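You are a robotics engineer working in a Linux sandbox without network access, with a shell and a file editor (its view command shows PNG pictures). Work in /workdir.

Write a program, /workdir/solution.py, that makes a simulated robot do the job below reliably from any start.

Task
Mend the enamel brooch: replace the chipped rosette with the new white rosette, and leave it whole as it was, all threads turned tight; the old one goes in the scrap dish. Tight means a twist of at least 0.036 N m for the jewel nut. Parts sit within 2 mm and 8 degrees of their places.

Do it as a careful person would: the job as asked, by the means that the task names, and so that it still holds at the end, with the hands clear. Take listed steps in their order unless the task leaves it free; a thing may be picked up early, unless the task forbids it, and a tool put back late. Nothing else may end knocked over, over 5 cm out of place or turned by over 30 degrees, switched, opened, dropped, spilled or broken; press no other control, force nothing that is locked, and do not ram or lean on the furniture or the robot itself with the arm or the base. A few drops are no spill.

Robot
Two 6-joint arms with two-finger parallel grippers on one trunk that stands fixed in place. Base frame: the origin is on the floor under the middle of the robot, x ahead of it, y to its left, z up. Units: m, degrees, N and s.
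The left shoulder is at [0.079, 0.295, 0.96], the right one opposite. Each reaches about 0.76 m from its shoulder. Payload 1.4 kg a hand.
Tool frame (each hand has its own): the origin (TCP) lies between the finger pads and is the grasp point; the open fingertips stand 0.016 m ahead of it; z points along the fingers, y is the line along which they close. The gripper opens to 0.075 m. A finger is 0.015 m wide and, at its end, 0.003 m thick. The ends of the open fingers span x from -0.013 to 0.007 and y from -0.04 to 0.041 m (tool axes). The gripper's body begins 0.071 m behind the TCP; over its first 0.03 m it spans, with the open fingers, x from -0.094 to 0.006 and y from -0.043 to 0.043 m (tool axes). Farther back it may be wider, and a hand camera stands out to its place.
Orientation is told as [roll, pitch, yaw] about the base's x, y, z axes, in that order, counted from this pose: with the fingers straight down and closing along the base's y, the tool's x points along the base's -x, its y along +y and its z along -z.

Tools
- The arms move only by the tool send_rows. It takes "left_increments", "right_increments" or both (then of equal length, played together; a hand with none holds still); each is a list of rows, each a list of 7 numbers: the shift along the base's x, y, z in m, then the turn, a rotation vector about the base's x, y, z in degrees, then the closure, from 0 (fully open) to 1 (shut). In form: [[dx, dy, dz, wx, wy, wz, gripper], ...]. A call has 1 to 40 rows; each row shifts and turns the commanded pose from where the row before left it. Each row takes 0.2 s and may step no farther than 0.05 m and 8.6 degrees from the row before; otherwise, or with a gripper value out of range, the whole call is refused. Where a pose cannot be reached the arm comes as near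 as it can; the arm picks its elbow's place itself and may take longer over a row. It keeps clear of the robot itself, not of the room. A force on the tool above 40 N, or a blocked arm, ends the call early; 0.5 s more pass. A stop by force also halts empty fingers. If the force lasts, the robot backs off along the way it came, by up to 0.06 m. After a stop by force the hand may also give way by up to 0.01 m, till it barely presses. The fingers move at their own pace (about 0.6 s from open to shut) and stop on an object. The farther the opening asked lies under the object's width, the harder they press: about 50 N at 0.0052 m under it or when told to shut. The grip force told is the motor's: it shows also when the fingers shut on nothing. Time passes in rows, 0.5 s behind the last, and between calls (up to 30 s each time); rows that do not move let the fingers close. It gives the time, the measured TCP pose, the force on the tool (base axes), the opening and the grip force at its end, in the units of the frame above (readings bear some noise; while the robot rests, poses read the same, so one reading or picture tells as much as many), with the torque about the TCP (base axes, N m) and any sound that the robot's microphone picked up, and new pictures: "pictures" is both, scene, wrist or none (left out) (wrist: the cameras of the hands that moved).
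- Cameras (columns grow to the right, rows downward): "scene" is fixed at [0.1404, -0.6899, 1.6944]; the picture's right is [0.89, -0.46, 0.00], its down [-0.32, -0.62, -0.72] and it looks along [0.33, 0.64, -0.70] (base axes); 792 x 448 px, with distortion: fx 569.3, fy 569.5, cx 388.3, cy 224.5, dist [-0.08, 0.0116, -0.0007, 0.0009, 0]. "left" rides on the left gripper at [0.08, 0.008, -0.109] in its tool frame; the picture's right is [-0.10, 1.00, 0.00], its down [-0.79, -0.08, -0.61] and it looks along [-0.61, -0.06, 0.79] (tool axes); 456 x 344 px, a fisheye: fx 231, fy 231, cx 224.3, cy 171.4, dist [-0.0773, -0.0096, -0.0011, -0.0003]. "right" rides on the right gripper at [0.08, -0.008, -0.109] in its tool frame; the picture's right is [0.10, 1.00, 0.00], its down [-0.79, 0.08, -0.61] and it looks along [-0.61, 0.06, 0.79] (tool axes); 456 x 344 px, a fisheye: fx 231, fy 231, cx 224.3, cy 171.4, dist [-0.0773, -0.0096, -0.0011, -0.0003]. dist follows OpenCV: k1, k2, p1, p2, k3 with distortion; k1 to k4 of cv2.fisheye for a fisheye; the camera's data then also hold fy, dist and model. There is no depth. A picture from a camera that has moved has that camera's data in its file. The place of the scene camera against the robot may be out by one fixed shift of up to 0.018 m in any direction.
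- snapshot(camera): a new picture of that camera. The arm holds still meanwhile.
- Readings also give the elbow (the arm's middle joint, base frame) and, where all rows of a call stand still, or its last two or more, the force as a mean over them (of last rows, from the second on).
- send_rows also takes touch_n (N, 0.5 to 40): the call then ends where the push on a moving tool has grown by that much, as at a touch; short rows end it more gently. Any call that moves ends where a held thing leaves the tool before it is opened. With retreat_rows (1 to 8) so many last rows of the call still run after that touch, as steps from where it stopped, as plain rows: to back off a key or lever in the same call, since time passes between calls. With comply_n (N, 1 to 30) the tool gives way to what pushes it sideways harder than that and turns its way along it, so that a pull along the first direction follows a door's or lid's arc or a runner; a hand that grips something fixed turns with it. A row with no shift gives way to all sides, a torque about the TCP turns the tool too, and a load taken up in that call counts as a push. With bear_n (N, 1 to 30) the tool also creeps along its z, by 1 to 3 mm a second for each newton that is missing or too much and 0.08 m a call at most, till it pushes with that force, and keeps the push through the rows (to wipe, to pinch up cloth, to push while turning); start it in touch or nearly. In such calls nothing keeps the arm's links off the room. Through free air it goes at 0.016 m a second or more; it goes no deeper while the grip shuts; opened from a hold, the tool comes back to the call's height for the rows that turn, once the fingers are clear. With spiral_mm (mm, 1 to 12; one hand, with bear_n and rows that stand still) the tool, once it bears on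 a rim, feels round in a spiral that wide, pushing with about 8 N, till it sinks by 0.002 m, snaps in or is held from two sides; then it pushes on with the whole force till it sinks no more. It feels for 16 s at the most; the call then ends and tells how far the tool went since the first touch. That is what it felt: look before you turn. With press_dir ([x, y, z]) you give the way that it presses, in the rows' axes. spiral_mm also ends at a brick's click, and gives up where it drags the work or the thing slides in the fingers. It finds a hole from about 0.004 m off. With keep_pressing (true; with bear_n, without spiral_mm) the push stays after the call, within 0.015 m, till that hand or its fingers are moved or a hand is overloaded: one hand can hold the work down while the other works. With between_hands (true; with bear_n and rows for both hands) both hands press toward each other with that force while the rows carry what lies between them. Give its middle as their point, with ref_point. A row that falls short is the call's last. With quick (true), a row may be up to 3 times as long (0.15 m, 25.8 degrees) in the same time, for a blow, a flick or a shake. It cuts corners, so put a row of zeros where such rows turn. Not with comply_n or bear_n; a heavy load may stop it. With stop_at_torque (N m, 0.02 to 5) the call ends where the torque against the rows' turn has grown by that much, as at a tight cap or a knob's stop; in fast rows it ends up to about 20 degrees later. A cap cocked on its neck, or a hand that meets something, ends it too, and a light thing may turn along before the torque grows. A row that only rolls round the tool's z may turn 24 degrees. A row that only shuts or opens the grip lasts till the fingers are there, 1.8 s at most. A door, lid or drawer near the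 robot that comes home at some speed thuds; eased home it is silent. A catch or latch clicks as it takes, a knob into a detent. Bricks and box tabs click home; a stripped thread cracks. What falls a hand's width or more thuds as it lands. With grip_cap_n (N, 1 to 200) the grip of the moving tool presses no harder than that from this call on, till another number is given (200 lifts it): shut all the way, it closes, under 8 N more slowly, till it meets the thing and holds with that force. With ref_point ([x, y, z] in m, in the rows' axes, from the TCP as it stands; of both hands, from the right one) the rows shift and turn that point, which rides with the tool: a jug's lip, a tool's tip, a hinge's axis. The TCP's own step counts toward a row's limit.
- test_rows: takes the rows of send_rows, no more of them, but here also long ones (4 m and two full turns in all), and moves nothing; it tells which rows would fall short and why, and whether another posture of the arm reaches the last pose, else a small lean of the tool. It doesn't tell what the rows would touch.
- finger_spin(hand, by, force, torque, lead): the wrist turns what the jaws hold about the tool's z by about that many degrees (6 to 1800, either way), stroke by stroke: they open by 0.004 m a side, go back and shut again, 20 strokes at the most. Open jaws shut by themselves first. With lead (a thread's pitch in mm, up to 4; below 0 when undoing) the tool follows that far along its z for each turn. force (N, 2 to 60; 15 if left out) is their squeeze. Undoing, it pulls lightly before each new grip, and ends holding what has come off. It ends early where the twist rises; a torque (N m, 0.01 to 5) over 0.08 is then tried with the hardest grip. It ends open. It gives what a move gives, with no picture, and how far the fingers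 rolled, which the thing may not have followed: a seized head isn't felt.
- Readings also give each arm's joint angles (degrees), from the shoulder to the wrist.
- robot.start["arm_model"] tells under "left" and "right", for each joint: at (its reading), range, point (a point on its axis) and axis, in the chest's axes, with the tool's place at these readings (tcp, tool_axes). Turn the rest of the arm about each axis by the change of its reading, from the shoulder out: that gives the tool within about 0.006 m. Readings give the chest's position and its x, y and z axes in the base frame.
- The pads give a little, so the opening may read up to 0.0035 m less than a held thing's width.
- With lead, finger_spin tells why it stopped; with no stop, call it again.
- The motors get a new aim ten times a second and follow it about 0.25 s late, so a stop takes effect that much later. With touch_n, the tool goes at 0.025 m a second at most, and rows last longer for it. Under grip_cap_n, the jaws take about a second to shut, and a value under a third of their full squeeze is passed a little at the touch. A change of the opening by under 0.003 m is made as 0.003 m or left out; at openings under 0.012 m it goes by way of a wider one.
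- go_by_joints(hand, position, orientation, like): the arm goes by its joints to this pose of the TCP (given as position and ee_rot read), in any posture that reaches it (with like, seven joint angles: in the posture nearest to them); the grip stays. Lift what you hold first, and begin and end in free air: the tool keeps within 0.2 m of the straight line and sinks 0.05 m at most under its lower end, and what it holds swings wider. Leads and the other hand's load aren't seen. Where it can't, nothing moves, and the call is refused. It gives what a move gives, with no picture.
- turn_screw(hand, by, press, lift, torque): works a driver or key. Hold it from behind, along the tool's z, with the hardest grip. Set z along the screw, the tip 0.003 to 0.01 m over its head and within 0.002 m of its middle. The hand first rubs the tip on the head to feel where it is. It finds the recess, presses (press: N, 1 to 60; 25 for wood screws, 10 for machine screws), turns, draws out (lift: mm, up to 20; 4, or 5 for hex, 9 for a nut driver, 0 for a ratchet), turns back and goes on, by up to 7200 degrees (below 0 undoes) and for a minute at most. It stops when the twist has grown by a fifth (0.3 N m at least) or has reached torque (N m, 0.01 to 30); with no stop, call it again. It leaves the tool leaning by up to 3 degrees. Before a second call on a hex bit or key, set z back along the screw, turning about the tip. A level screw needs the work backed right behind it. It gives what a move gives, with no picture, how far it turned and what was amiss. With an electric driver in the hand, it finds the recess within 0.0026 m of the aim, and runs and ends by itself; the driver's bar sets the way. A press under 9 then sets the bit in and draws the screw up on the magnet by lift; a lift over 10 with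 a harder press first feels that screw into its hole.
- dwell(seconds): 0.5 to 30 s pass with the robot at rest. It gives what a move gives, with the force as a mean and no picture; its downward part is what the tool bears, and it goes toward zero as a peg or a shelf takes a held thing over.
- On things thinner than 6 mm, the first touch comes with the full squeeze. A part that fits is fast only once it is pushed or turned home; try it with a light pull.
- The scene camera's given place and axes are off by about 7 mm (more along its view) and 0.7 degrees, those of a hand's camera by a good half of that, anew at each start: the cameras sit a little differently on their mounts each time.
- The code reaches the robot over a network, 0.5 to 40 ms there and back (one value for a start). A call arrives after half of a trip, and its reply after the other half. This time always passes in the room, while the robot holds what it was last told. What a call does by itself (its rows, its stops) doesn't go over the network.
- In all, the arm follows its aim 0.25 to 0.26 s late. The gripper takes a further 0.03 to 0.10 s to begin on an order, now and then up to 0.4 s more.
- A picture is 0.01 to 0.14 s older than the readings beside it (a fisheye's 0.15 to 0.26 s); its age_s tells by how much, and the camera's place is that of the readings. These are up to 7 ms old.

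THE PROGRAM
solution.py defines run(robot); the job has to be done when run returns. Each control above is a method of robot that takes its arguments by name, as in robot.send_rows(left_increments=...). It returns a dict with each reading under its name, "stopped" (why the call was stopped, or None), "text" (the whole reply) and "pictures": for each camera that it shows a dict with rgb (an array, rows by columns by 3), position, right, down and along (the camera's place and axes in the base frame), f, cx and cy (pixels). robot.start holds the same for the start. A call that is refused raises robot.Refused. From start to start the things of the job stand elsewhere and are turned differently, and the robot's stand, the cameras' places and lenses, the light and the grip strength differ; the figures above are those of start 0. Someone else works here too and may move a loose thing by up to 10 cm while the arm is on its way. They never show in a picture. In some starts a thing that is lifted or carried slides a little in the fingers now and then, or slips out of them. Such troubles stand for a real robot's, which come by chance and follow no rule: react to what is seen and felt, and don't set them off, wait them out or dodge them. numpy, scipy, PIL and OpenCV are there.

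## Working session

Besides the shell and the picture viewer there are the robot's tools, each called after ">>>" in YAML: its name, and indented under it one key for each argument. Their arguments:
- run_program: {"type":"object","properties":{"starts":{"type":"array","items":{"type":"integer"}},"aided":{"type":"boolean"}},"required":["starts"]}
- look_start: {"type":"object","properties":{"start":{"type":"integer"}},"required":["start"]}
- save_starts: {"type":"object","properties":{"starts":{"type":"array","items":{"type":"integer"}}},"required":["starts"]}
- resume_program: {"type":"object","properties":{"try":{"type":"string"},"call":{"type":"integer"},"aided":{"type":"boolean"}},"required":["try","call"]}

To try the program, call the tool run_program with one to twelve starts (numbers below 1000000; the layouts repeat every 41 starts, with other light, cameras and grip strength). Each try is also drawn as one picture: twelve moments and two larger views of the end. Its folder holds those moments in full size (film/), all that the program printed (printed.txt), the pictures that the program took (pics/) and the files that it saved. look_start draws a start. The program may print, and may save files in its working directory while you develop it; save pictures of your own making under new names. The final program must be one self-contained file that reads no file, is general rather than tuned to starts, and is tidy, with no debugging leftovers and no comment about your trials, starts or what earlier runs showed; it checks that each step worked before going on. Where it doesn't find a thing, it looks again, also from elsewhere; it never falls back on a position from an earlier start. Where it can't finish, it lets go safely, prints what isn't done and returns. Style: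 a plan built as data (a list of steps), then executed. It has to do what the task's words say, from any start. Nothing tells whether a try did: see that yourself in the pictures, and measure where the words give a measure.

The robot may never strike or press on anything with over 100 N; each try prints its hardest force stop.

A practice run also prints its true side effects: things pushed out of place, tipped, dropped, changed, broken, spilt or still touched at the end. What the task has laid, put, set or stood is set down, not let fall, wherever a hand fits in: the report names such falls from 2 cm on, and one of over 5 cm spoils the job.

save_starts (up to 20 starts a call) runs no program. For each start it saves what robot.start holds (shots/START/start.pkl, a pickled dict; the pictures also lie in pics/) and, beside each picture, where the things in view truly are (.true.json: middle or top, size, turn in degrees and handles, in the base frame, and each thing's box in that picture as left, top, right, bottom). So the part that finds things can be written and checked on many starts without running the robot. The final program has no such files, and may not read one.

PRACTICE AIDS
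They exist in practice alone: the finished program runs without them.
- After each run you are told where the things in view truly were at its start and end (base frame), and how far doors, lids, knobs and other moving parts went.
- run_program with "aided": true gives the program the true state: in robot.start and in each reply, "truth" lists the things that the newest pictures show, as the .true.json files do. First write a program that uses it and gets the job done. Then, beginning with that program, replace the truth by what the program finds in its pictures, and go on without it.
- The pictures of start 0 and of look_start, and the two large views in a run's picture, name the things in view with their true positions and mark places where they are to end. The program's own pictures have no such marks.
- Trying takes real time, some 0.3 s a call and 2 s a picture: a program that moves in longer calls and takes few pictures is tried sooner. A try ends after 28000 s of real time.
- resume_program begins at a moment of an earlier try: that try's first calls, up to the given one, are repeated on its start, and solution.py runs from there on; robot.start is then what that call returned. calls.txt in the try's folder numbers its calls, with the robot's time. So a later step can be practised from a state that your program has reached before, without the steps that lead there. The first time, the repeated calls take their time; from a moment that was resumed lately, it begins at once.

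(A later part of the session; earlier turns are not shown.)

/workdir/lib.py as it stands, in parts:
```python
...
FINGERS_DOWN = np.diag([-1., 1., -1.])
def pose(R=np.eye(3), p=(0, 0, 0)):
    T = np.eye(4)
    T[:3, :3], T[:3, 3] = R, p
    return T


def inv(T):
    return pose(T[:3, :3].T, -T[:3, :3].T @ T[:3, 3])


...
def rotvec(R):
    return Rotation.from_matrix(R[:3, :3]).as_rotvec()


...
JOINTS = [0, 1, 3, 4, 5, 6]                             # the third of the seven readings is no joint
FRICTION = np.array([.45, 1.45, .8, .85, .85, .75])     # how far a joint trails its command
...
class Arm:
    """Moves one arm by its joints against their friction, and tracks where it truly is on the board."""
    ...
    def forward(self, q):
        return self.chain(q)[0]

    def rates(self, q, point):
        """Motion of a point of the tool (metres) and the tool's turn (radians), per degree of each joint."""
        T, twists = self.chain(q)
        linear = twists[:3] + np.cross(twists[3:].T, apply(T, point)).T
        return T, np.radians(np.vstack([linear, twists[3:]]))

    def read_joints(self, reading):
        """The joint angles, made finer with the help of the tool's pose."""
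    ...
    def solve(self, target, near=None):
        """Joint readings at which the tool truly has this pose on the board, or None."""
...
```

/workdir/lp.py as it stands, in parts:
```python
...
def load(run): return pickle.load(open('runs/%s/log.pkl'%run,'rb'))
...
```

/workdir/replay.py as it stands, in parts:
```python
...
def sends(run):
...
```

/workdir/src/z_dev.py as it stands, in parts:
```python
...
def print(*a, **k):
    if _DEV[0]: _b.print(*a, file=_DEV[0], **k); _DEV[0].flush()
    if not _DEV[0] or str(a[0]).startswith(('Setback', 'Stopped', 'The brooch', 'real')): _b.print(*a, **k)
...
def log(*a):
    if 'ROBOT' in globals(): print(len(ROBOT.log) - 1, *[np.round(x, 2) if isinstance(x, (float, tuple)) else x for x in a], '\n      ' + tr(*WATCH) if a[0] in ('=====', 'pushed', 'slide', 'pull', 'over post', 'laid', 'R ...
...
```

```bash
cd /workdir && cat > ns.py <<'E'
import sys,pickle,os,numpy as np
from replay import sends
np.set_printoptions(precision=2,suppress=True,linewidth=220,floatmode='fixed',sign=' ')
run=sys.argv[1]; f=f'runs/{run}/sends.pkl'
if not os.path.exists(f): pickle.dump(sends(run),open(f,'wb'))
for d in pickle.load(open(f,'rb')):
    if int(sys.argv[2])<=d['i']<=int(sys.argv[3]):
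        if d['nudge']: print(d['i'],'N' if d['nudge'][1] else 'n',d['nudge'][0],'->',d['q1']-d['q0'],'elb %.0f'%d['q1'][2], *(('pulse',d['pulse'],'bias',d['bias']) if len(sys.argv)>4 else ()))
        else: print(d['i'],'go',len(d['cmds']),'q',d['q1'].round(1),'lag',d['cmds'][-1]-d['bias']-d['q1'],'fr',d['fr'])
E
python3 ns.py 027_start13 923 966 x; python3 ns.py 027_start10 152 175
```

```text
923 go 2 q [ 27.60  53.70  47.10  72.10  92.50  14.20] lag [ 0.02  0.46 -0.53 -0.08 -0.25 -0.12] fr [ 0.48  1.71  1.60  1.27  0.88  0.82]
924 go 20 q [ 25.40  61.50  41.00  75.00  74.50 -69.50] lag [ 0.15  0.37 -0.29 -0.33  0.34  0.16] fr [ 0.48  1.71  1.60  1.27  0.88  0.82]
926 N [ 0.33  0.00  0.00 -0.78  0.31  0.35] -> [ 0.30 -0.17  0.29 -1.03  0.21  0.21] elb 41 pulse [ 0.97  2.86  1.59  1.61  1.64  1.21] bias [ 0.24  0.36 -1.50  1.21  0.00  0.27]
927 N [ 0.00  0.56  0.00  0.00  0.00  0.00] -> [-0.06  0.98 -0.39  0.30 -0.00  0.01] elb 41 pulse [ 0.99  2.86  1.59  1.52  1.67  1.26] bias [ 0.25  0.36 -1.50  1.30  0.04  0.32]
930 N [ 0.00  0.49  0.00 -0.71 -0.27  0.00] -> [-0.06 -0.09  0.22 -0.98 -0.41 -0.03] elb 41 pulse [ 0.99  2.71  1.59  1.52  1.67  1.26] bias [ 0.25  0.22 -1.30  1.15  0.04  0.32]
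931 N [ 0.00  0.00  0.00  0.54  0.32  0.16] -> [-0.04 -0.26  0.77  0.50  0.33  0.11] elb 42 pulse [ 0.99  2.86  1.59  1.43  1.62  1.26] bias [ 0.25  0.37 -1.42  1.24  0.09  0.32]
932 N [ 0.00  0.00  0.00 -0.70 -0.28  0.00] -> [ 0.00  0.05 -0.06 -0.68 -0.40  0.03] elb 42 pulse [ 0.99  2.86  1.59  1.44  1.62  1.28] bias [ 0.25  0.50 -1.50  1.26  0.08  0.33]
933 N [ 0.00  0.53  0.00 -0.28  0.28  0.00] -> [ 0.01  0.04  0.51 -0.66  0.39 -0.02] elb 42 pulse [ 0.99  2.86  1.59  1.45  1.57  1.28] bias [ 0.25  0.50 -1.50  1.25  0.13  0.33]
934 N [ 0.00  0.52  0.00  0.00 -0.28 -0.45] -> [-0.04  0.35  1.08 -0.03 -0.40 -0.71] elb 43 pulse [ 0.99  3.01  1.59  1.32  1.53  1.28] bias [ 0.25  0.65 -1.50  1.38  0.09  0.33]
935 N [ 0.00  0.00  0.00 -1.04  0.00  0.51] -> [ 0.04 -0.08  0.59 -1.35  0.08  0.62] elb 44 pulse [ 0.99  3.07  1.59  1.32  1.49  1.18] bias [ 0.25  0.71 -1.50  1.38  0.13  0.42]
936 N [ 0.00  0.23  0.00 -0.41  0.20  0.00] -> [ 0.05  0.45  0.25 -0.44  0.12 -0.01] elb 44 pulse [ 0.99  3.07  1.59  1.21  1.49  1.15] bias [ 0.25  0.71 -1.50  1.49  0.13  0.39]
937 N [ 0.00 -0.48  0.00  0.00  0.17 -0.59] -> [ 0.06 -0.43  0.01  0.03  0.18 -0.50] elb 44 pulse [ 0.99  3.00  1.59  1.20  1.52  1.15] bias [ 0.25  0.64 -1.50  1.50  0.16  0.39]
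938 N [ 0.00  0.00  0.00 -0.23  0.00  0.52] -> [ 0.04 -0.12  1.12 -0.51  0.01  0.64] elb 45 pulse [ 0.99  3.02  1.59  1.20  1.52  1.18] bias [ 0.25  0.62 -1.50  1.50  0.15  0.36]
940 N [ 0.00 -0.31  0.00  0.00  0.00 -0.33] -> [ 0.01 -0.37  0.12  0.15  0.04 -0.46] elb 46 pulse [ 0.99  3.02  1.59  1.10  1.52  1.14] bias [ 0.25  0.62 -1.50  1.50  0.15  0.31]
941 N [ 0.00  0.00  0.00 -0.41  0.00  0.43] -> [-0.02 -0.10  0.19 -0.51 -0.05  0.29] elb 46 pulse [ 0.99  3.00  1.59  1.10  1.52  1.09] bias [ 0.25  0.64 -1.50  1.50  0.15  0.36]
943 N [ 0.00 -0.15  0.00 -0.31  0.00  0.00] -> [ 0.06 -0.18  0.17 -0.34  0.01  0.02] elb 46 pulse [ 0.99  3.00  1.59  1.06  1.52  1.14] bias [ 0.25  0.64 -1.50  1.50  0.15  0.41]
944 N [ 0.00  0.00  0.00 -0.18  0.21  0.19] -> [-0.04 -0.08  0.64 -0.35  0.22  0.20] elb 47 pulse [ 0.99  2.99  1.59  1.05  1.52  1.14] bias [ 0.25  0.65 -1.50  1.50  0.15  0.41]
945 N [ 0.00 -0.34  0.00 -0.31 -0.28  0.00] -> [ 0.03 -0.12 -0.09 -0.12 -0.28  0.06] elb 46 pulse [ 0.99  2.99  1.59  0.99  1.51  1.13] bias [ 0.25  0.65 -1.50  1.50  0.15  0.41]
946 N [ 0.00 -0.24  0.00  0.00  0.00 -0.85] -> [ 0.02 -0.50  0.31 -0.16  0.05 -0.73] elb 47 pulse [ 0.99  3.07  1.59  1.06  1.51  1.13] bias [ 0.25  0.57 -1.50  1.43  0.15  0.41]
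948 N [ 0.00  0.36  0.00  0.00  0.00  0.22] -> [-0.12  0.77 -0.02  0.09  0.00  0.27] elb 47 pulse [ 0.99  2.97  1.59  1.06  1.51  1.18] bias [ 0.25  0.66 -1.50  1.43  0.15  0.36]
949 N [ 0.00 -0.48  0.00  0.00  0.00  0.00] -> [ 0.02 -0.79  0.30 -0.06 -0.02  0.03] elb 47 pulse [ 0.99  2.83  1.59  1.06  1.51  1.16] bias [ 0.25  0.52 -1.50  1.43  0.15  0.35]
950 N [ 0.00  0.28  0.00 -0.29  0.18  0.33] -> [-0.07  0.48 -0.29  0.08  0.23  0.19] elb 47 pulse [ 0.99  2.72  1.59  1.06  1.51  1.16] bias [ 0.25  0.63 -1.50  1.43  0.15  0.35]
951 N [ 0.00 -0.26  0.00  0.00 -0.24 -0.61] -> [ 0.01 -0.43  0.37 -0.06 -0.33 -0.53] elb 47 pulse [ 0.99  2.65  1.59  1.18  1.50  1.21] bias [ 0.25  0.56 -1.36  1.31  0.14  0.40]
953 N [ 0.00  0.00  0.00 -0.49  0.27  0.60] -> [ 0.05  0.11 -0.20 -0.02  0.41  0.64] elb 47 pulse [ 0.99  2.59  1.59  1.18  1.46  1.23] bias [ 0.25  0.62 -1.50  1.31  0.17  0.37]
954 N [ 0.00  0.00  0.00 -0.33 -0.28  0.00] -> [-0.03 -0.18  0.35 -0.61 -0.26 -0.00] elb 47 pulse [ 0.99  2.59  1.59  1.33  1.42  1.22] bias [ 0.25  0.62 -1.40  1.16  0.12  0.36]
955 N [ 0.00  0.00  0.00  0.00 -0.08  0.46] -> [ 0.02  0.11  0.04  0.05 -0.12  0.61] elb 47 pulse [ 0.99  2.59  1.59  1.23  1.42  1.22] bias [ 0.25  0.62 -1.50  1.26  0.11  0.36]
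957 N [ 0.00 -0.19  0.00  0.00  0.24 -0.99] -> [-0.04 -0.08  0.12 -0.00  0.35 -0.95] elb 47 pulse [ 0.99  2.59  1.59  1.23  1.41  1.17] bias [ 0.25  0.62 -1.50  1.26  0.13  0.31]
958 N [ 0.00 -0.14  0.00  0.00 -0.39 -0.29] -> [-0.02 -0.17  0.78 -0.23 -0.43 -0.27] elb 48 pulse [ 0.99  2.63  1.59  1.23  1.37  1.18] bias [ 0.25  0.58 -1.50  1.26  0.09  0.29]
959 N [ 0.00 -0.36  0.00 -0.51  0.00  0.52] -> [ 0.07 -0.50  0.55 -0.76  0.01  0.53] elb 49 pulse [ 0.99  2.62  1.59  1.23  1.36  1.19] bias [ 0.25  0.59 -1.50  1.37  0.11  0.29]
960 N [ 0.00 -0.15  0.00  0.00  0.00 -0.48] -> [-0.00 -0.18  1.11 -0.10 -0.04 -0.51] elb 50 pulse [ 0.99  2.57  1.59  1.15  1.36  1.19] bias [ 0.25  0.64 -1.50  1.46  0.11  0.29]
962 N [ 0.00  0.00 -1.00 -0.24  0.35  0.61] -> [ 0.08 -0.01  0.05 -0.54  0.33  0.59] elb 50 pulse [ 0.99  2.56  1.59  1.15  1.36  1.18] bias [ 0.25  0.65 -1.50  1.46  0.11  0.29]
963 N [ 0.00  0.00 -0.93  0.00  0.16  0.68] -> [ 0.01 -0.01 -0.00 -0.02  0.10  0.75] elb 50 pulse [ 0.99  2.56  1.74  1.04  1.37  1.18] bias [ 0.25  0.65 -1.50  1.50  0.11  0.30]
964 N [ 0.00  0.00 -0.92  0.00  0.00  0.00] -> [-0.03  0.17 -0.69  0.26 -0.06 -0.03] elb 49 pulse [ 0.99  2.56  1.90  1.04  1.39  1.16] bias [ 0.25  0.65 -1.50  1.50  0.13  0.28]
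965 N [ 0.00 -0.42  0.00  0.00 -0.14 -0.98] -> [ 0.02 -0.08  0.13 -0.10 -0.11 -0.87] elb 49 pulse [ 0.99  2.56  1.98  1.04  1.39  1.16] bias [ 0.25  0.65 -1.50  1.37  0.13  0.28]
966 N [ 0.00 -0.35  0.00  0.00  0.20  0.00] -> [ 0.01 -0.22  0.28 -0.11  0.26  0.01] elb 50 pulse [ 0.99  2.70  1.98  1.04  1.39  1.20] bias [ 0.25  0.51 -1.50  1.37  0.13  0.24]
152 N [ 0.18  0.00  0.89 -0.77  0.23  0.00] -> [ 0.04  0.62 -0.49  0.28  0.12  0.10] elb 36
153 N [ 0.00  0.00  0.89 -0.92  0.14  0.00] -> [-0.02  0.23 -0.02 -0.18  0.05 -0.01] elb 36
154 N [ 0.18  0.00  0.89 -0.85  0.10  0.00] -> [ 0.14  0.06  0.13 -0.30  0.12 -0.01] elb 36
155 N [ 0.00  0.00  0.78 -0.60  0.00  0.00] -> [ 0.03  0.99 -1.33  0.47 -0.01 -0.01] elb 35
156 N [ 0.00 -0.19  1.02 -0.56  0.00  0.00] -> [-0.03  0.28 -0.73  0.49 -0.03  0.02] elb 34
157 N [ 0.05 -0.20  1.04 -0.53  0.05  0.00] -> [ 0.02  0.10 -0.11 -0.21  0.01 -0.00] elb 34
158 N [ 0.00 -0.62  0.98  0.00  0.04  0.00] -> [-0.04  0.18  0.65  0.69  0.06 -0.02] elb 35
159 N [ 0.07 -0.31  0.55 -1.14  0.00  0.00] -> [ 0.17  0.18 -0.94 -0.35 -0.03  0.02] elb 34
161 N [ 0.00 -0.42  0.90 -0.46  0.43  0.00] -> [-0.04  0.52  2.73 -0.78  0.34 -0.02] elb 37
162 N [ 0.00 -0.74  0.17 -1.61  0.00  0.00] -> [-0.07 -0.15 -0.80 -1.02 -0.00  0.02] elb 36
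163 N [ 0.00 -0.88  0.86 -0.35  0.00  0.00] -> [-0.04 -0.09 -0.71  0.49  0.01 -0.02] elb 35
164 N [ 0.00 -0.92  0.95 -0.16 -0.25  0.00] -> [-0.08  0.00  0.69  0.02 -0.67 -0.01] elb 36
166 N [ 0.00 -0.60  0.00  0.00  0.75  0.00] -> [ 0.06 -0.22 -2.09  0.98  0.78  0.01] elb 34
167 N [ 0.00 -0.65  1.28  0.00  0.00  0.00] -> [ 0.07  0.34  0.01  0.77  0.02 -0.00] elb 34
168 N [-0.32 -0.53  0.83 -0.70 -0.56 -0.08] -> [-0.20  1.35 -3.68  0.68 -0.52 -0.07] elb 30
169 N [ 0.00 -1.55  2.00  0.00  0.38  0.00] -> [ 0.09 -0.01 -1.73  1.36  0.48  0.06] elb 28
170 N [ 0.00 -1.68  2.00  0.00 -0.24  0.00] -> [-0.05 -0.47 -0.82  1.07 -0.56  0.01] elb 27
171 N [ 0.00 -1.44  2.00  0.00  0.46  0.00] -> [-0.05 -0.02 -3.21  1.32  0.38 -0.08] elb 24
173 N [ 0.00  0.00  0.85 -0.71 -0.23  0.00] -> [-0.02  4.33 -7.37  2.92 -0.34  0.03] elb 17
175 go 3 q [ 29.00  69.10  15.20  83.40  71.80 -61.90] lag [-0.30  1.49 -1.61  1.48 -1.21 -0.19] fr [ 0.41  1.07  0.57  0.73  0.60  0.83]
```

```bash
cd /workdir && cat > t9.py <<'E'
import sys,pickle,os,numpy as np
from lib import *
from replay import sends
np.set_printoptions(precision=2,suppress=True,linewidth=220,floatmode='fixed',sign=' ')
for run in sys.argv[1:]:
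    f=f'runs/{run}/sends.pkl'
    if not os.path.exists(f): pickle.dump(sends(run),open(f,'wb'))
    D=pickle.load(open(f,'rb')); L=pickle.load(open(f'runs/{run}/log.pkl','rb'))
    class R: start=L[0][2]
    side=D[-1]['side']; a=Arm(R,side)
    E=[]
    for n,k,o in L:
        if n=='send_rows' and isinstance(o,dict):
            q=np.array(o[side+'_joint angles'])[JOINTS]; E.append((a.forward(q)[:3,3]-o[side+'_position'])*1e3)
    E=np.array(E); print(run,side,'FK err mean',E.mean(0),'sd',E.std(0),'start',L[0][2][side+'_position'],L[0][2][side+'_ee_rot'])
    last=-100
    for d in D:
        if d['side']==side and d['i']>last+60 and d['nudge'] and d['nudge'][1]:
            last=d['i']; T,J=a.rates(d['q1'],np.zeros(3)); c=J@d['bias']
            print(d['i'],'q',d['q1'].round(0).astype(int),'bias',d['bias'],'cart',c[:3]*1e3,np.degrees(c[3:]))
E
python3 t9.py 027_start13 027_start10 027_start2; grep -o "rows.\{0,300\}" runs/027_start10/calls.txt | head -3; sed -n 5,8p runs/027_start10/calls.txt | cut -c1-300
```

```text
027_start13 right FK err mean [ 0.06 -0.18 -0.04] sd [ 0.24  0.27  0.29] start [0.2862, -0.1713, 0.9927] [0.7, 0.2, 0.0]
23 q [ 21  51  76  55  90  11] bias [-0.02 -0.06 -0.30  0.12  0.02  0.07] cart [ 1.46  0.37  1.45] [ 0.07 -0.24 -0.09]
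84 q [  27   64   42   73  105   71] bias [-0.03 -0.32  0.04 -0.14 -0.01  0.13] cart [ 1.24  0.39  2.45] [ 0.22 -0.39 -0.15]
149 q [  27   62   46   70  104   69] bias [ 0.01 -0.16 -0.60  0.42  0.10  0.13] cart [ 1.34  0.48  3.98] [ 0.09 -0.37 -0.12]
211 q [  27   61   46   69  105   70] bias [-0.02 -0.23 -0.98  0.65  0.06 -0.04] cart [ 2.14  0.70  6.22] [ 0.20 -0.51  0.01]
288 q [ 27  57  56  56  95  23] bias [ 0.03  0.16 -1.50  1.40  0.10 -0.00] cart [ 0.97  0.45  5.23] [-0.11  0.00  0.01]
349 q [ 26  57  55  56  95  24] bias [ 0.01  0.04 -1.39  1.11  0.09  0.12] cart [ 1.86  0.82  5.77] [ 0.06 -0.25 -0.13]
418 q [ 18  55  68  54  76 -67] bias [ 0.01 -0.28 -0.52  0.52 -0.20  0.05] cart [ 1.29  1.19  4.40] [ 0.28 -0.20 -0.02]
479 q [ 27  60  51  58  91   4] bias [-0.08  0.14 -1.45  0.96 -0.16  0.11] cart [ 2.35  1.02  5.19] [ 0.31 -0.24 -0.15]
540 q [ 26  59  53  56  86 -13] bias [-0.04  0.16 -1.09  0.91 -0.14  0.13] cart [ 0.88  0.57  3.40] [ 0.15  0.06 -0.14]
601 q [27 61 52 57 89 -1] bias [ 0.07  0.28 -1.13  0.77 -0.09  0.12] cart [ 0.97  1.54  2.59] [ 0.13 -0.02 -0.04]
669 q [ 38  59  56  49  91   6] bias [ 0.04 -0.07 -0.99  0.76 -0.13  0.16] cart [ 1.10  1.92  4.95] [ 0.32 -0.13 -0.08]
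739 q [ 20  37  99  34  85 -20] bias [ 0.05  0.14 -1.21  0.83 -0.12  0.21] cart [ 3.47  2.13  3.60] [ 0.22 -0.16 -0.14]
803 q [ 27  59  46  64  88 -10] bias [ 0.08  0.19 -1.32  0.74 -0.04  0.28] cart [ 1.43  1.88  4.25] [ 0.25 -0.30 -0.18]
864 q [ 26  58  48  65  80 -39] bias [ 0.21  0.16 -1.10  0.80  0.01  0.37] cart [-0.07  2.24  3.53] [ 0.08 -0.04 -0.15]
926 q [ 26  61  41  74  75 -69] bias [ 0.24  0.36 -1.50  1.21  0.00  0.27] cart [-0.78  2.01  3.55] [-0.05  0.14 -0.02]
987 q [ 26  61  46  70  75 -69] bias [ 0.24  0.92 -1.50  1.44  0.11  0.22] cart [-2.31  0.93 -1.12] [-0.49  0.79  0.02]
1049 q [ 26  59  52  65  75 -68] bias [ 0.23  0.85 -1.50  1.50  0.25  0.27] cart [-1.91  0.56 -0.54] [-0.60  0.73 -0.05]
1110 q [ 26  60  50  67  75 -69] bias [ 0.29  0.85 -1.50  1.50  0.13  0.30] cart [-2.40  1.29 -0.54] [-0.50  0.79 -0.01]
1171 q [ 26  59  51  66  75 -69] bias [ 0.28  0.77 -1.50  1.45  0.08  0.11] cart [-1.86  1.54  0.11] [-0.39  0.65  0.16]
1232 q [ 26  59  51  66  75 -68] bias [ 0.29  0.64 -1.50  1.49  0.18  0.25] cart [-1.75  1.43  1.25] [-0.44  0.56  0.04]
1294 q [ 26  60  51  66  75 -68] bias [ 0.40  0.83 -1.50  1.50  0.13  0.12] cart [-2.58  2.17 -0.37] [-0.49  0.72  0.28]
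027_start10 left FK err mean [ 0.03 -0.12  0.01] sd [ 0.24  0.27  0.31] start [0.2984, 0.1466, 0.9939] [-0.8, 0.0, -0.5]
19 q [ 31  56  66  55  88  14] bias [ 0.00 -0.06 -0.21  0.01 -0.03 -0.03] cart [ 1.06 -0.73  1.20] [-0.16 -0.20 -0.03]
84 q [ 29  59  51  59  72 -61] bias [-0.01 -0.17 -0.26 -0.22  0.45  0.10] cart [ 2.89 -0.05  2.74] [ 0.06 -0.75  0.19]
150 q [ 29  62  38  70  70 -62] bias [ 0.16 -1.04  1.50 -0.99  0.60  0.13] cart [ 0.13  0.20  2.20] [ 0.27 -0.71  0.05]
027_start2 left FK err mean [-0.07 -0.15  0.12] sd [ 0.25  0.25  0.26] start [0.3042, 0.1333, 0.9937] [-0.9, 0.0, -0.5]
19 q [ 48  58  63  61  88  23] bias [ 0.01 -0.02 -0.19 -0.01  0.03  0.06] cart [ 0.73 -0.89  0.77] [-0.15 -0.17  0.05]
81 q [ 39  44  78  58  78 -84] bias [-0.19 -0.17  0.01 -0.16 -0.12 -0.19] cart [ 1.58  0.13  1.16] [-0.32 -0.21  0.00]
142 q [ 38  44  78  58  78 -85] bias [-0.24 -0.30  0.01 -0.34 -0.03 -0.06] cart [ 2.73  0.07  2.10] [-0.42 -0.48  0.19]
204 q [ 36  57  53  73  88   8] bias [-0.13 -0.01 -0.13 -0.10 -0.09 -0.12] cart [ 1.34  0.06  0.46] [-0.22 -0.14  0.02]
265 q [ 36  58  55  70  88   7] bias [-0.09 -0.13 -0.19 -0.14  0.09 -0.13] cart [ 2.05 -0.25  1.48] [-0.21 -0.42 -0.05]
326 q [ 35  59  56  67  88  15] bias [-0.09  0.06 -0.43  0.25  0.16 -0.25] cart [ 1.53  0.53  1.20] [ 0.05 -0.19 -0.17]
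388 q [ 27  42  94  47  88  14] bias [-0.11  0.23 -1.04  0.67 -0.01 -0.22] cart [ 3.32 -0.76  2.17] [-0.09 -0.13 -0.11]
450 q [ 36  57  51  75  88  10] bias [-0.12  0.30 -1.16  0.44  0.16 -0.23] cart [ 3.15 -0.33  2.19] [-0.12 -0.43 -0.11]
513 q [ 35  58  49  75  88  12] bias [-0.15  0.37 -0.98  0.55  0.30 -0.29] cart [ 2.39  1.09  1.10] [ 0.19 -0.22 -0.15]
574 q [ 28  53  74  48  93  28] bias [-0.16  0.41 -1.50  1.00  0.21 -0.43] cart [ 3.87  0.37  2.83] [ 0.19 -0.18 -0.25]
635 q [ 35  46  76  61  98  87] bias [-0.30  0.53 -1.19  0.89 -0.02 -0.44] cart [ 2.45  1.06  1.10] [ 0.13  0.26 -0.12]
696 q [ 35  45  78  59  98  88] bias [-0.23  0.55 -1.19  0.66 -0.16 -0.48] cart [ 2.67 -0.30  0.99] [-0.09  0.16 -0.25]
757 q [ 35  45  78  58  98  87] bias [-0.31  0.52 -1.19  0.70 -0.18 -0.46] cart [ 2.94  0.22  1.14] [-0.10  0.19 -0.14]
818 q [ 38  47  74  54  82 -37] bias [ 0.04 -0.17 -0.16 -0.05 -0.11 -0.79] cart [ 1.37 -1.31  1.80] [-0.33 -0.35 -0.83]
887 q [ 36  58  54  70  88   8] bias [-0.04 -0.34  0.01 -0.13 -0.13 -0.64] cart [ 1.25 -0.41  2.37] [-0.41 -0.30 -0.59]
980 q [ 35  44  74  63  98  87] bias [ 0.01  0.03 -0.67  0.16 -0.07 -0.59] cart [ 1.80 -1.58  2.56] [-0.30 -0.28 -0.60]
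1042 q [ 35  58  58  68  88  19] bias [-0.03 -0.03 -0.16  0.04 -0.05 -0.75] cart [ 0.78  0.24  0.78] [-0.17 -0.09 -0.71]
1113 q [ 36  58  53  72  88   3] bias [ 0.08 -0.27  0.02 -0.07 -0.09 -0.68] cart [ 0.45 -0.74  1.87] [-0.31 -0.22 -0.75]
1174 q [ 35  45  77  60  97  88] bias [ 0.04 -0.26 -0.25 -0.13  0.03 -1.19] cart [ 1.27 -1.08  2.92] [-0.28 -0.39 -1.22]
1248 q [ 36  57  54  71  88   6] bias [-0.06  0.04 -0.42  0.14 -0.37 -1.50] cart [ 1.27 -0.27  1.31] [-0.52  0.02 -1.42]
1313 q [ 35  45  77  59  98  90] bias [-0.10 -0.28 -0.28 -0.41 -0.07 -1.50] cart [ 2.68 -1.20  3.22] [-0.52 -0.57 -1.38]
rows
rows
rows
5 9.7 s snapshot
6 11.0 s send_rows
7 12.8 s send_rows
8 12.8 s snapshot
```

```bash
cd /workdir && python3 ns.py 027_start10 84 152 x | sed -e 's/pulse.*bias/bias/' -e 's/ fr .*//' | cut -c1-170; grep -E "TEXT" runs/027_start10/dev.txt | cut -c1-220 | tail -8
```

```text
84 N [ 0.00  0.00  0.00  0.30  0.65  0.00] -> [ 0.04  0.02  0.25  0.04  0.42  0.01] elb 51 bias [-0.01 -0.17 -0.26 -0.22  0.45  0.10]
85 N [ 0.00  0.00  0.00  0.14  0.34 -0.09] -> [ 0.00 -0.02  0.15 -0.04  0.35 -0.12] elb 51 bias [-0.01 -0.17 -0.39 -0.10  0.53  0.10]
87 N [ 0.00  0.00  0.00  0.00 -0.32 -0.51] -> [-0.03 -0.03 -0.24 -0.00 -0.20 -0.39] elb 51 bias [-0.01 -0.17 -0.39 -0.04  0.53  0.11]
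88 N [ 0.00  0.00  0.00  0.00  0.00  0.87] -> [ 0.04  0.04 -0.25  0.09  0.05  0.80] elb 51 bias [-0.01 -0.17 -0.27 -0.04  0.48  0.07]
89 N [ 0.00  0.20  0.00  0.00  0.00  0.26] -> [-0.01  0.13  0.04  0.00 -0.02  0.41] elb 51 bias [-0.01 -0.17 -0.14 -0.04  0.48  0.09]
91 go 4 q [ 29.40  59.30  50.70  58.60  71.80 -60.40] lag [ 0.02  0.09 -0.11 -0.02  0.05 -0.08]
92 go 26 q [  32.60   58.90   51.40   58.30  104.00   56.50] lag [-0.00  0.92 -1.88  1.22 -0.30  0.08]
93 go 2 q [  32.60   58.90   51.40   58.30  104.00   56.50] lag [ 0.02  0.93 -1.87  1.21 -0.26  0.09]
94 go 26 q [ 29.40  59.10  50.70  58.70  71.20 -60.90] lag [-0.04  0.28 -0.13  0.14 -0.05 -0.48]
96 N [ 0.00  0.22  0.00  0.00  0.64 -0.31] -> [ 0.06  0.84 -1.18  0.45  0.72 -0.38] elb 49 bias [-0.01 -0.15 -0.14 -0.04  0.48  0.04]
97 N [ 0.00  0.00  0.00  0.46 -0.25  0.00] -> [-0.01 -0.05  0.06  0.76 -0.34 -0.03] elb 50 bias [-0.01 -0.32  0.45 -0.26  0.46  0.07]
98 N [ 0.00  0.00  0.00 -0.41  0.00 -0.10] -> [-0.02  0.06 -0.22 -0.13 -0.02 -0.20] elb 49 bias [-0.01 -0.32  0.45 -0.37  0.49  0.07]
100 go 4 q [ 29.50  59.90  49.40  59.80  71.50 -61.50] lag [ 0.00 -0.02  0.01 -0.18 -0.00  0.07]
101 go 26 q [  32.40   58.40   52.10   57.60  103.60   55.40] lag [ 0.09  1.21 -2.18  1.22 -0.25  0.04]
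102 go 2 q [  32.40   58.40   51.80   57.80  103.60   55.40] lag [ 0.07  1.14 -1.86  1.05 -0.25  0.03]
103 go 26 q [ 29.30  59.30  50.40  59.20  71.20 -61.00] lag [ 0.01  0.20 -0.18 -0.16 -0.11 -0.31]
105 N [ 0.00  0.16  0.00 -0.39  0.53 -0.23] -> [ 0.01  0.21  0.05 -0.06  0.42 -0.28] elb 50 bias [-0.01 -0.32  0.55 -0.47  0.49  0.10]
106 N [ 0.00  0.00  0.00 -0.38  0.13  0.00] -> [-0.03  0.03 -0.29 -0.09  0.19 -0.01] elb 50 bias [-0.01 -0.34  0.55 -0.61  0.53  0.12]
108 N [ 0.00  0.00  0.00  0.00 -0.37  0.25] -> [ 0.02 -0.02  0.02  0.02 -0.48  0.26] elb 50 bias [-0.01 -0.34  0.70 -0.74  0.51  0.12]
109 N [ 0.00  0.00  0.00  0.00  0.31 -0.25] -> [-0.00  0.02 -0.02 -0.04  0.38 -0.24] elb 50 bias [-0.01 -0.34  0.70 -0.74  0.55  0.11]
111 go 4 q [ 29.30  59.50  50.30  59.20  71.60 -61.30] lag [ 0.04  0.01 -0.07 -0.07  0.04 -0.00]
112 go 26 q [  32.60   58.50   52.10   57.80  103.70   55.90] lag [ 0.03  1.23 -2.46  1.57 -0.23  0.02]
113 go 2 q [  32.50   58.50   51.80   57.90  103.70   55.90] lag [ 0.07  1.22 -2.19  1.43 -0.19  0.06]
114 go 26 q [ 29.30  59.40  50.20  59.30  71.10 -61.10] lag [-0.03  0.34 -0.42  0.19 -0.14 -0.31]
116 N [ 0.00  0.15  0.00  0.00  0.56 -0.87] -> [ 0.00 -0.01  0.21  0.01  0.48 -0.90] elb 50 bias [-0.01 -0.34  0.70 -0.74  0.52  0.11]
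117 N [ 0.00  0.12  0.00 -0.37  0.13  0.63] -> [-0.01  0.32 -0.10 -0.20  0.32  0.57] elb 50 bias [-0.01 -0.26  0.59 -0.74  0.55  0.12]
118 N [ 0.00 -0.33  0.00  0.00 -0.41 -0.56] -> [-0.02 -0.11 -0.22 -0.02 -0.40 -0.38] elb 50 bias [-0.01 -0.32  0.59 -0.80  0.48  0.15]
119 N [-0.28  0.00  0.00  0.00 -0.81  0.00] -> [-0.51  0.08 -0.06 -0.01 -0.68  0.00] elb 50 bias [-0.01 -0.40  0.70 -0.80  0.48  0.08]
121 N [ 0.57  0.00  0.00  0.00  0.00  0.92] -> [ 0.30 -0.06  0.09  0.02 -0.01  0.57] elb 50 bias [ 0.07 -0.40  0.70 -0.80  0.43  0.08]
122 N [ 0.26  0.00  0.00  0.00  0.00  0.29] -> [ 0.15  0.00 -0.03 -0.04  0.02  0.52] elb 50 bias [ 0.16 -0.40  0.70 -0.80  0.43  0.21]
123 N [ 0.00  0.00  0.00  0.00 -0.29  0.00] -> [-0.03  0.02 -0.56  0.25 -0.31 -0.01] elb 50 bias [ 0.20 -0.40  0.70 -0.80  0.43  0.12]
124 N [ 0.00  0.30  0.00  0.35 -0.12 -0.68] -> [ 0.03  0.40  0.03  0.23 -0.22 -0.58] elb 50 bias [ 0.20 -0.40  0.98 -0.92  0.44  0.12]
126 N [ 0.00 -0.22  0.00  0.00  0.48  0.22] -> [ 0.01 -0.03 -0.03 -0.02  0.40  0.45] elb 50 bias [ 0.20 -0.44  0.98 -0.88  0.47  0.09]
128 N [ 0.00 -0.20  0.00  0.00  0.00 -0.30] -> [-0.02 -0.38  0.78 -0.42 -0.00 -0.25] elb 50 bias [ 0.20 -0.53  0.98 -0.88  0.50  0.01]
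129 N [ 0.00 -0.16  0.00  0.00 -0.18 -0.60] -> [-0.07 -0.14  0.77 -0.22 -0.26 -0.73] elb 51 bias [ 0.20 -0.47  0.59 -0.67  0.50 -0.01]
130 N [ 0.00 -0.40  0.00 -0.44  0.24  0.35] -> [-0.05 -0.95  0.83 -1.39  0.36  0.24] elb 52 bias [ 0.20 -0.48  0.21 -0.56  0.53  0.03]
131 N [ 0.00  0.25  0.00  0.39 -0.26  0.19] -> [ 0.03  0.28 -1.18  0.72 -0.27  0.20] elb 51 bias [ 0.20 -0.30 -0.21 -0.39  0.49  0.07]
133 N [ 0.00  0.00  0.00 -0.20  0.00  0.00] -> [ 0.06  0.01 -0.31 -0.01  0.07 -0.01] elb 50 bias [ 0.20 -0.31  0.39 -0.50  0.49  0.07]
134 N [ 0.31  0.00  0.00  0.00  0.83  0.62] -> [ 0.45  0.01 -0.31  0.06  0.72  0.58] elb 50 bias [ 0.20 -0.31  0.54 -0.60  0.49  0.07]
135 N [ 0.00  0.00  0.00  0.48  0.46  0.00] -> [-0.01 -0.02  0.02  0.65  0.48 -0.08] elb 50 bias [ 0.16 -0.31  0.69 -0.60  0.53  0.08]
136 N [ 0.00  0.32  0.00 -0.37 -0.22 -0.29] -> [-0.06  1.46 -1.30 -0.03 -0.19 -0.29] elb 49 bias [ 0.16 -0.31  0.69 -0.66  0.53  0.08]
138 N [-0.54  0.00  0.00  1.29 -0.66  0.00] -> [-0.56 -0.04  0.10  1.23 -0.58 -0.00] elb 49 bias [ 0.16 -0.49  1.34 -0.81  0.51  0.08]
140 N [ 0.00  0.00  0.00  0.00 -0.42  0.00] -> [ 0.04  0.05  0.09  0.01 -0.30  0.09] elb 49 bias [ 0.16 -0.49  1.34 -0.78  0.48  0.08]
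141 N [ 0.00 -0.21  0.00  0.00  0.00 -0.27] -> [ 0.05  0.02  0.35  0.04  0.01 -0.29] elb 49 bias [ 0.16 -0.49  1.34 -0.78  0.44  0.08]
142 N [ 0.00 -0.41  0.00 -0.41 -0.07 -0.15] -> [-0.03 -0.15  0.27 -0.17 -0.03 -0.10] elb 50 bias [ 0.16 -0.60  1.17 -0.78  0.44  0.09]
143 N [ 0.00 -0.46  0.00 -0.52 -0.13 -0.09] -> [ 0.11 -0.01 -1.04  0.21 -0.23 -0.23] elb 49 bias [ 0.16 -0.69  1.03 -0.87  0.40  0.07]
144 go 4 q [ 29.10  60.10  47.80  60.80  70.30 -61.70] lag [-0.07 -0.31  1.34 -1.20  0.26  0.04]
145 go 26 q [  32.60   56.00   55.80   54.80  104.90   55.30] lag [-0.01  2.06 -3.80  2.47 -0.78  0.20]
146 go 2 q [  32.60   55.90   55.80   54.80  104.90   55.30] lag [ 0.00  2.07 -3.80  2.49 -0.76  0.21]
147 go 6 q [  32.50   54.50   55.30   56.50  104.90   55.20] lag [-0.09  0.85 -2.61  2.02 -0.13 -0.01]
148 go 26 q [ 29.10  61.80  38.70  68.60  70.10 -61.50] lag [ 0.13 -2.33  6.66 -4.61  0.86  0.02]
150 N [ 0.00  0.00  0.00  0.82  0.79 -0.13] -> [-0.06  0.50 -0.26  1.65  0.36 -0.21] elb 38 bias [ 0.16 -1.04  1.50 -0.99  0.60  0.13]
151 N [ 0.32  0.00  0.00 -0.93  0.39 -0.06] -> [ 0.15  0.77 -1.70  0.33  0.20 -0.21] elb 37 bias [ 0.16 -1.29  1.50 -1.16  0.73  0.16]
152 N [ 0.18  0.00  0.89 -0.77  0.23  0.00] -> [ 0.04  0.62 -0.49  0.28  0.12  0.10] elb 36 bias [ 0.22 -1.50  1.50 -1.29  0.79  0.21]
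```

```bash
cd /workdir && cat > t10.py <<'E'
import sys,pickle,os,numpy as np
from lib import *
from scipy.optimize import least_squares
np.set_printoptions(precision=2,suppress=True,linewidth=220,floatmode='fixed',sign=' ')
for run in sys.argv[1:]:
    L=pickle.load(open(f'runs/{run}/log.pkl','rb'))
    class R: start=L[0][2]
    side=[k for n,k,o in L if n=='snapshot'][-1]['camera']; a=Arm(R,side)
    dp=np.zeros(3); dR=np.eye(3); rows=[]; qp=a.q
    T0=a.forward(a.q)
    for i,(n,k,o) in enumerate(L):
        if n=='send_rows' and isinstance(o,dict) and side+'_increments' in k:
            if o['stopped'] or 'out of reach' in o['text']: break
            cs=[]
            for r in k[side+'_increments']:
                dp=dp+r[:3]; dR=Rotation.from_rotvec(r[3:6],degrees=True).as_matrix()@dR; cs.append((dp,dR))
            q=a.read_joints(o)
            if len(cs)>4 and np.abs(q-qp).max()>3:
                # lead command and the way each joint was last moving
                T,J=a.rates(q,np.zeros(3)); e=[]
                for c in (cs[-5],cs[-2]):
                    Tc=pose(c[1]@T0[:3,:3],T0[:3,3]+c[0]); qq=q.copy()
                    for _ in range(8):
                        T,J=a.rates(qq,np.zeros(3)); qq=qq+np.linalg.solve(J,np.r_[Tc[:3,3]-T[:3,3],rotvec(Tc@inv(T))])
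                    e.append(qq)
                T,J=a.rates(q,np.zeros(3)); Ji=np.linalg.inv(J)
                A=np.hstack([Ji[:,:3]*1e-3,Ji[:,3:]@T[:3,:3]*np.pi/180])
                way=np.sign(e[1]-e[0])*(np.abs(e[1]-e[0])>.3)*(np.abs(q-qp)>1.5)
                rows.append((i,q,e[1]-q,A,way))
            qp=q
    X=[];Y=[];I=[]
    for i,q,r,A,way in rows:
        for j in range(6):
            if way[j] and q[2]>30: X.append(np.r_[-A[j],np.eye(6)[j],np.eye(6)[j]*way[j]]); Y.append(r[j]); I.append(j)
    X,Y,I=map(np.array,(X,Y,I))
    print(run,side,len(Y),'last',rows[-1][0],'start',L[0][2][side+'_position'],L[0][2][side+'_ee_rot'],'rot0 if zero',np.degrees(rotvec(pose(T0[:3,:3].T@FINGERS_DOWN))))
    for name,cols in (('joint only',np.r_[6:18]),('cart+joint',np.r_[0:18])):
        x=least_squares(lambda x:np.r_[X[:,cols]@x-Y,.02*x],np.zeros(len(cols)),loss='soft_l1',f_scale=.2).x; r=X[:,cols]@x-Y
        print('  ',name,'rms',np.array([np.sqrt(np.mean(r[I==j]**2)) for j in range(6)]),*np.split(x,len(x)//6))
E
python3 t10.py 027_start13 027_start10 027_start2 027_start0 027_start24 027_start7 026_start15
```

```text
027_start13 right 453 last 1320 start [0.2862, -0.1713, 0.9927] [0.7, 0.2, 0.0] rot0 if zero [ 0.66 -0.22  0.00]
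   joint only rms [ 0.14  1.13  1.43  0.83  0.20  0.15] [ 0.20  0.25 -1.45  1.07  0.13  0.15] [ 0.45  1.73  1.47  1.29  0.90  0.89]
   cart+joint rms [ 0.15  1.03  1.34  0.80  0.19  0.16] [-1.74 -2.79 -0.10 -0.04  0.00 -0.99] [ 0.04 -0.56 -0.04  0.37  0.10 -1.00] [ 0.48  1.52  1.17  1.05  0.89  0.90]
027_start10 left 69 last 148 start [0.2984, 0.1466, 0.9939] [-0.8, 0.0, -0.5] rot0 if zero [-0.81  0.01 -0.51]
   joint only rms [ 0.00  0.30  0.54  0.32  0.17  0.13] [-0.19 -0.11 -0.42  0.04  0.05 -0.03] [ 0.19  1.58  0.98  0.85  0.87  1.01]
   cart+joint rms [ 0.00  0.24  0.27  0.27  0.17  0.13] [ 1.64 -0.87  5.15 -0.15  0.06 -0.90] [-0.19  0.40 -2.53  1.80  0.13  0.87] [ 0.19  1.65  1.15  0.93  0.83  1.00]
027_start2 left 252 last 766 start [0.3042, 0.1333, 0.9937] [-0.9, 0.0, -0.5] rot0 if zero [-0.89 -0.02 -0.51]
   joint only rms [ 0.09  0.73  0.77  0.56  0.41  0.23] [-0.09  0.03 -0.62  0.28  0.44 -0.22] [ 0.50  1.54  0.88  0.87  0.58  0.88]
   cart+joint rms [ 0.09  0.66  0.57  0.42  0.46  0.22] [-4.65 -1.97  1.30  0.14 -0.05 -0.88] [ 0.35 -0.82  0.60 -0.19  0.43  1.17] [ 0.52  1.50  0.91  0.94  0.54  0.90]
027_start0 left 268 last 952 start [0.3292, 0.2185, 0.9931] [-0.2, -0.1, -0.1] rot0 if zero [-0.17  0.08 -0.11]
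   joint only rms [ 0.10  0.26  0.46  0.46  0.13  0.23] [-0.00 -0.25  0.10 -0.14  0.08  0.21] [ 0.48  1.57  0.95  0.68  0.83  0.88]
   cart+joint rms [ 0.10  0.26  0.44  0.36  0.14  0.25] [ 1.13 -0.69 -2.70  0.33 -0.12  2.10] [ 0.09  0.13 -0.02 -0.60 -0.17 -1.91] [ 0.47  1.59  0.89  0.73  0.85  0.89]
027_start24 left 219 last 668 start [0.3266, 0.2237, 0.9931] [0.0, -0.3, -0.2] rot0 if zero [ 0.02  0.29 -0.21]
   joint only rms [ 0.08  0.44  1.03  0.69  0.21  0.13] [ 0.04 -0.61  1.14 -1.04 -0.02  0.07] [ 0.51  1.62  0.98  1.08  0.98  0.97]
   cart+joint rms [ 0.09  0.27  0.74  0.57  0.19  0.13] [-0.94 -5.82  0.91  0.12  0.36  0.65] [ 0.68  0.06 -0.39  0.12  0.03  0.05] [ 0.46  1.70  1.04  1.12  0.69  0.93]
027_start7 right 348 last 705 start [0.3155, -0.2379, 0.9929] [0.3, -0.2, 0.3] rot0 if zero [ 0.27  0.25  0.31]
   joint only rms [ 0.18  0.33  0.33  0.24  0.33  0.25] [-0.24  0.06 -0.10 -0.25  0.12 -0.12] [ 0.47  1.52  0.94  0.91  0.61  1.03]
   cart+joint rms [ 0.17  0.30  0.31  0.21  0.32  0.24] [-1.09  0.20  2.69  0.05  0.03 -0.52] [-0.08 -0.25 -0.22  0.20  0.16 -0.50] [ 0.47  1.50  0.96  0.91  0.59  1.01]
026_start15 left 225 last 702 start [0.3145, 0.3033, 0.9931] [-0.5, -0.3, -1.1] rot0 if zero [-0.50  0.31 -1.11]
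   joint only rms [ 0.05  0.38  0.37  0.27  0.32  0.20] [ 0.01  0.03 -0.50  0.18 -0.05  0.17] [ 0.46  1.46  0.99  0.81  0.54  1.05]
   cart+joint rms [ 0.05  0.36  0.33  0.23  0.36  0.21] [ 0.33  1.21  2.00  0.04 -0.18  1.17] [-0.05 -0.32 -0.44  0.29 -0.16 -1.16] [ 0.47  1.46  0.98  0.83  0.64  1.12]
```

```bash
cd /workdir && cat >> t10.py <<'E'
    if os.environ.get('V'):
        lo,hi,st=map(int,os.environ['V'].split(','))
        for i,q,r,A,way in [r for r in rows if lo<=r[0]<=hi][::st]:
            print(i,q.round(0).astype(int),'way',way.astype(int),'off',r-way*FRICTION)
E
V=30,150,1 python3 t10.py 027_start10;  V=30,1320,4 python3 t10.py 027_start13
```

```text
027_start10 left 69 last 148 start [0.2984, 0.1466, 0.9939] [-0.8, 0.0, -0.5] rot0 if zero [-0.81  0.01 -0.51]
   joint only rms [ 0.00  0.30  0.54  0.32  0.17  0.13] [-0.19 -0.11 -0.42  0.04  0.05 -0.03] [ 0.19  1.58  0.98  0.85  0.87  1.01]
   cart+joint rms [ 0.00  0.24  0.27  0.27  0.17  0.13] [ 1.64 -0.87  5.15 -0.15  0.06 -0.90] [-0.19  0.40 -2.53  1.80  0.13  0.87] [ 0.19  1.65  1.15  0.93  0.83  1.00]
30 [ 31  52  62  65  88  14] way [ 0  0 -1  1  0  0] off [ 0.04 -1.21 -1.56  0.78  0.02  0.10]
33 [ 29  59  48  63  71 -61] way [-1  1 -1  1 -1 -1] off [ 0.06 -0.25 -0.25 -0.12 -0.04 -0.14]
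80 [  33   57   55   55  104   56] way [ 0  1 -1  1  1  1] off [ 0.19  0.25 -1.11  0.08  0.04  0.22]
82 [ 29  59  51  59  71 -61] way [ 0  1 -1  1 -1 -1] off [-0.33  0.04 -0.47  0.25  0.08 -0.32]
92 [  33   59   51   58  104   57] way [ 0  0  0  0  1  1] off [ 0.17  1.64 -1.84  1.11  0.17  0.19]
94 [ 29  59  51  59  71 -61] way [ 0  0  0  0 -1 -1] off [-0.34  1.99 -2.03  1.63  0.08 -0.64]
101 [  32   58   52   58  104   55] way [ 0  1 -1  1  1  1] off [ 0.25  0.31 -0.65 -0.16  0.22  0.20]
103 [ 29  59  50  59  71 -61] way [ 0  0  0  0 -1 -1] off [-0.27  1.74 -1.36  0.89  0.03 -0.41]
112 [  33   59   52   58  104   56] way [ 0  0 -1  0  1  1] off [ 0.21  1.77 -0.79  0.77  0.28  0.20]
114 [ 29  59  50  59  71 -61] way [ 0  0 -1  0 -1 -1] off [-0.33  1.86 -0.68  0.98  0.03 -0.41]
145 [  33   56   56   55  105   55] way [ 0  1 -1  1  1  1] off [ 0.38  0.68 -1.38  0.60 -0.37  0.39]
148 [ 29  62  39  69  70 -61] way [ 0  1 -1  1 -1 -1] off [-0.08 -0.05  0.09 -0.09  0.26 -0.18]
027_start13 right 453 last 1320 start [0.2862, -0.1713, 0.9927] [0.7, 0.2, 0.0] rot0 if zero [ 0.66 -0.22  0.00]
   joint only rms [ 0.14  1.13  1.43  0.83  0.20  0.15] [ 0.20  0.25 -1.45  1.07  0.13  0.15] [ 0.45  1.73  1.47  1.29  0.90  0.89]
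   cart+joint rms [ 0.15  1.03  1.34  0.80  0.19  0.16] [-1.74 -2.79 -0.10 -0.04  0.00 -0.99] [ 0.04 -0.56 -0.04  0.37  0.10 -1.00] [ 0.48  1.52  1.17  1.05  0.89  0.90]
35 [ 21  46  71  65  90  11] way [ 0 -1 -1  1  0  0] off [-0.12 -0.10 -0.58  0.17  0.06  0.09]
59 [  27   61   42   73  105   70] way [ 0  1 -1  0  1  1] off [-0.03  0.41 -0.85  1.00  0.00  0.10]
96 [  27   61   47   69  105   70] way [ 0  0 -1  0  1  1] off [ 0.30  1.73 -0.89  1.15  0.05  0.22]
120 [  27   61   47   68  105   70] way [ 0  0  0  0  1  1] off [ 0.30  1.85 -1.95  1.46  0.07  0.30]
147 [  27   62   46   69  105   70] way [ 0  0  0  0  1  1] off [ 0.19  1.37 -1.31  1.22  0.07  0.23]
174 [  27   62   46   69  105   70] way [ 0  0 -1  0  1  1] off [ 0.12  1.41 -0.87  1.46  0.10  0.25]
198 [  27   62   46   69  105   70] way [ 0  0  0  0  1  1] off [ 0.21  1.51 -1.92  1.70  0.01  0.27]
216 [  27   61   46   69  105   70] way [ 0  0  0  0  1  1] off [ 0.18  1.48 -2.19  1.90  0.16  0.25]
250 [  27   61   47   69  105   70] way [ 0  0 -1  0  1  1] off [ 0.17  2.27 -2.80  2.56  0.13  0.32]
286 [ 27  57  56  56  96  23] way [ 0  0 -1  1  1  1] off [ 0.32  1.45 -1.39  1.01  0.36  0.31]
327 [  27   61   46   69  104   70] way [ 0  1 -1  1  1  1] off [ 0.15  0.58 -2.09  1.48  0.46  0.24]
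356 [ 26  65  39  75  75 -69] way [ 0  1 -1  1 -1 -1] off [ 0.07  0.90 -3.11  2.07 -0.38 -0.16]
399 [ 26  61  47  69  76 -69] way [ 0  1 -1  1 -1 -1] off [-0.20  0.29 -1.72  0.89 -0.25  0.06]
435 [27 58 48 63 89 -3] way [ 1  1 -1  0  1  1] off [ 0.11  0.51 -2.12  2.01  0.32  0.33]
517 [ 27  37  84  47  90   4] way [ 0 -1 -1  1  0  0] off [ 0.11 -0.10 -1.27  0.80  0.25  0.26]
566 [ 20  38  99  34  85 -20] way [ 0  1  1 -1  0  0] off [ 0.32 -0.41 -0.75  0.79  0.21  0.54]
641 [ 26  58  49  62  90   0] way [ 0  0 -1  1  0  0] off [ 0.06 -0.91 -1.87  1.02  0.28  0.00]
648 [  8  52  72  45  91   8] way [ 0  1  1 -1  0  0] off [ 0.19  0.00 -1.19  1.19  0.18  0.09]
694 [ 38  58  50  58  91   6] way [ 0  1 -1  1  0  0] off [-0.02 -1.85 -3.38  1.77  0.33  0.23]
735 [ 20  32  95  44  85 -20] way [-1 -1  1 -1 -1 -1] off [ 0.15  0.01 -0.81  0.62  0.10  0.07]
780 [26 62 42 67 88 -7] way [ 0  0 -1  1  0  0] off [ 0.17  1.11 -4.39  2.33  0.24  0.16]
801 [ 27  59  45  65  88 -10] way [ 0  1 -1  1 -1 -1] off [-0.11  1.14 -3.27  1.83  0.23  0.34]
861 [ 19  47  67  53  91   4] way [ 0  0 -1  1  0  0] off [ 0.37 -1.28 -1.96  1.30  0.33  0.49]
921 [ 28  54  47  72  92  14] way [ 0  0 -1  1 -1 -1] off [ 0.60 -0.09 -4.23  2.48  0.13  0.07]
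971 [ 25  62  41  74  75 -69] way [ 0  1 -1  1 -1 -1] off [-0.22  1.49 -4.10  2.20  0.04  0.14]
1017 [ 26  62  46  69  75 -68] way [ 0  1 -1  1 -1 -1] off [-0.07  1.30 -3.73  2.02  0.07 -0.04]
1081 [ 28  54  49  71  93  14] way [ 0  1  0  1  1  1] off [ 0.18  2.10 -6.41  3.23  0.08  0.30]
1131 [ 26  61  42  74  75 -69] way [ 0  1 -1  1 -1 -1] off [-0.24  1.47 -3.94  1.94  0.03  0.10]
1252 [ 26  57  50  69  75 -68] way [ 0  0 -1  1  0  0] off [ 0.41  0.56 -4.29  2.23 -0.03  0.06]
1272 [ 26  62  46  70  75 -69] way [ 0  1 -1  1 -1 -1] off [ 0.00  1.57 -3.98  2.31  0.03 -0.01]
```

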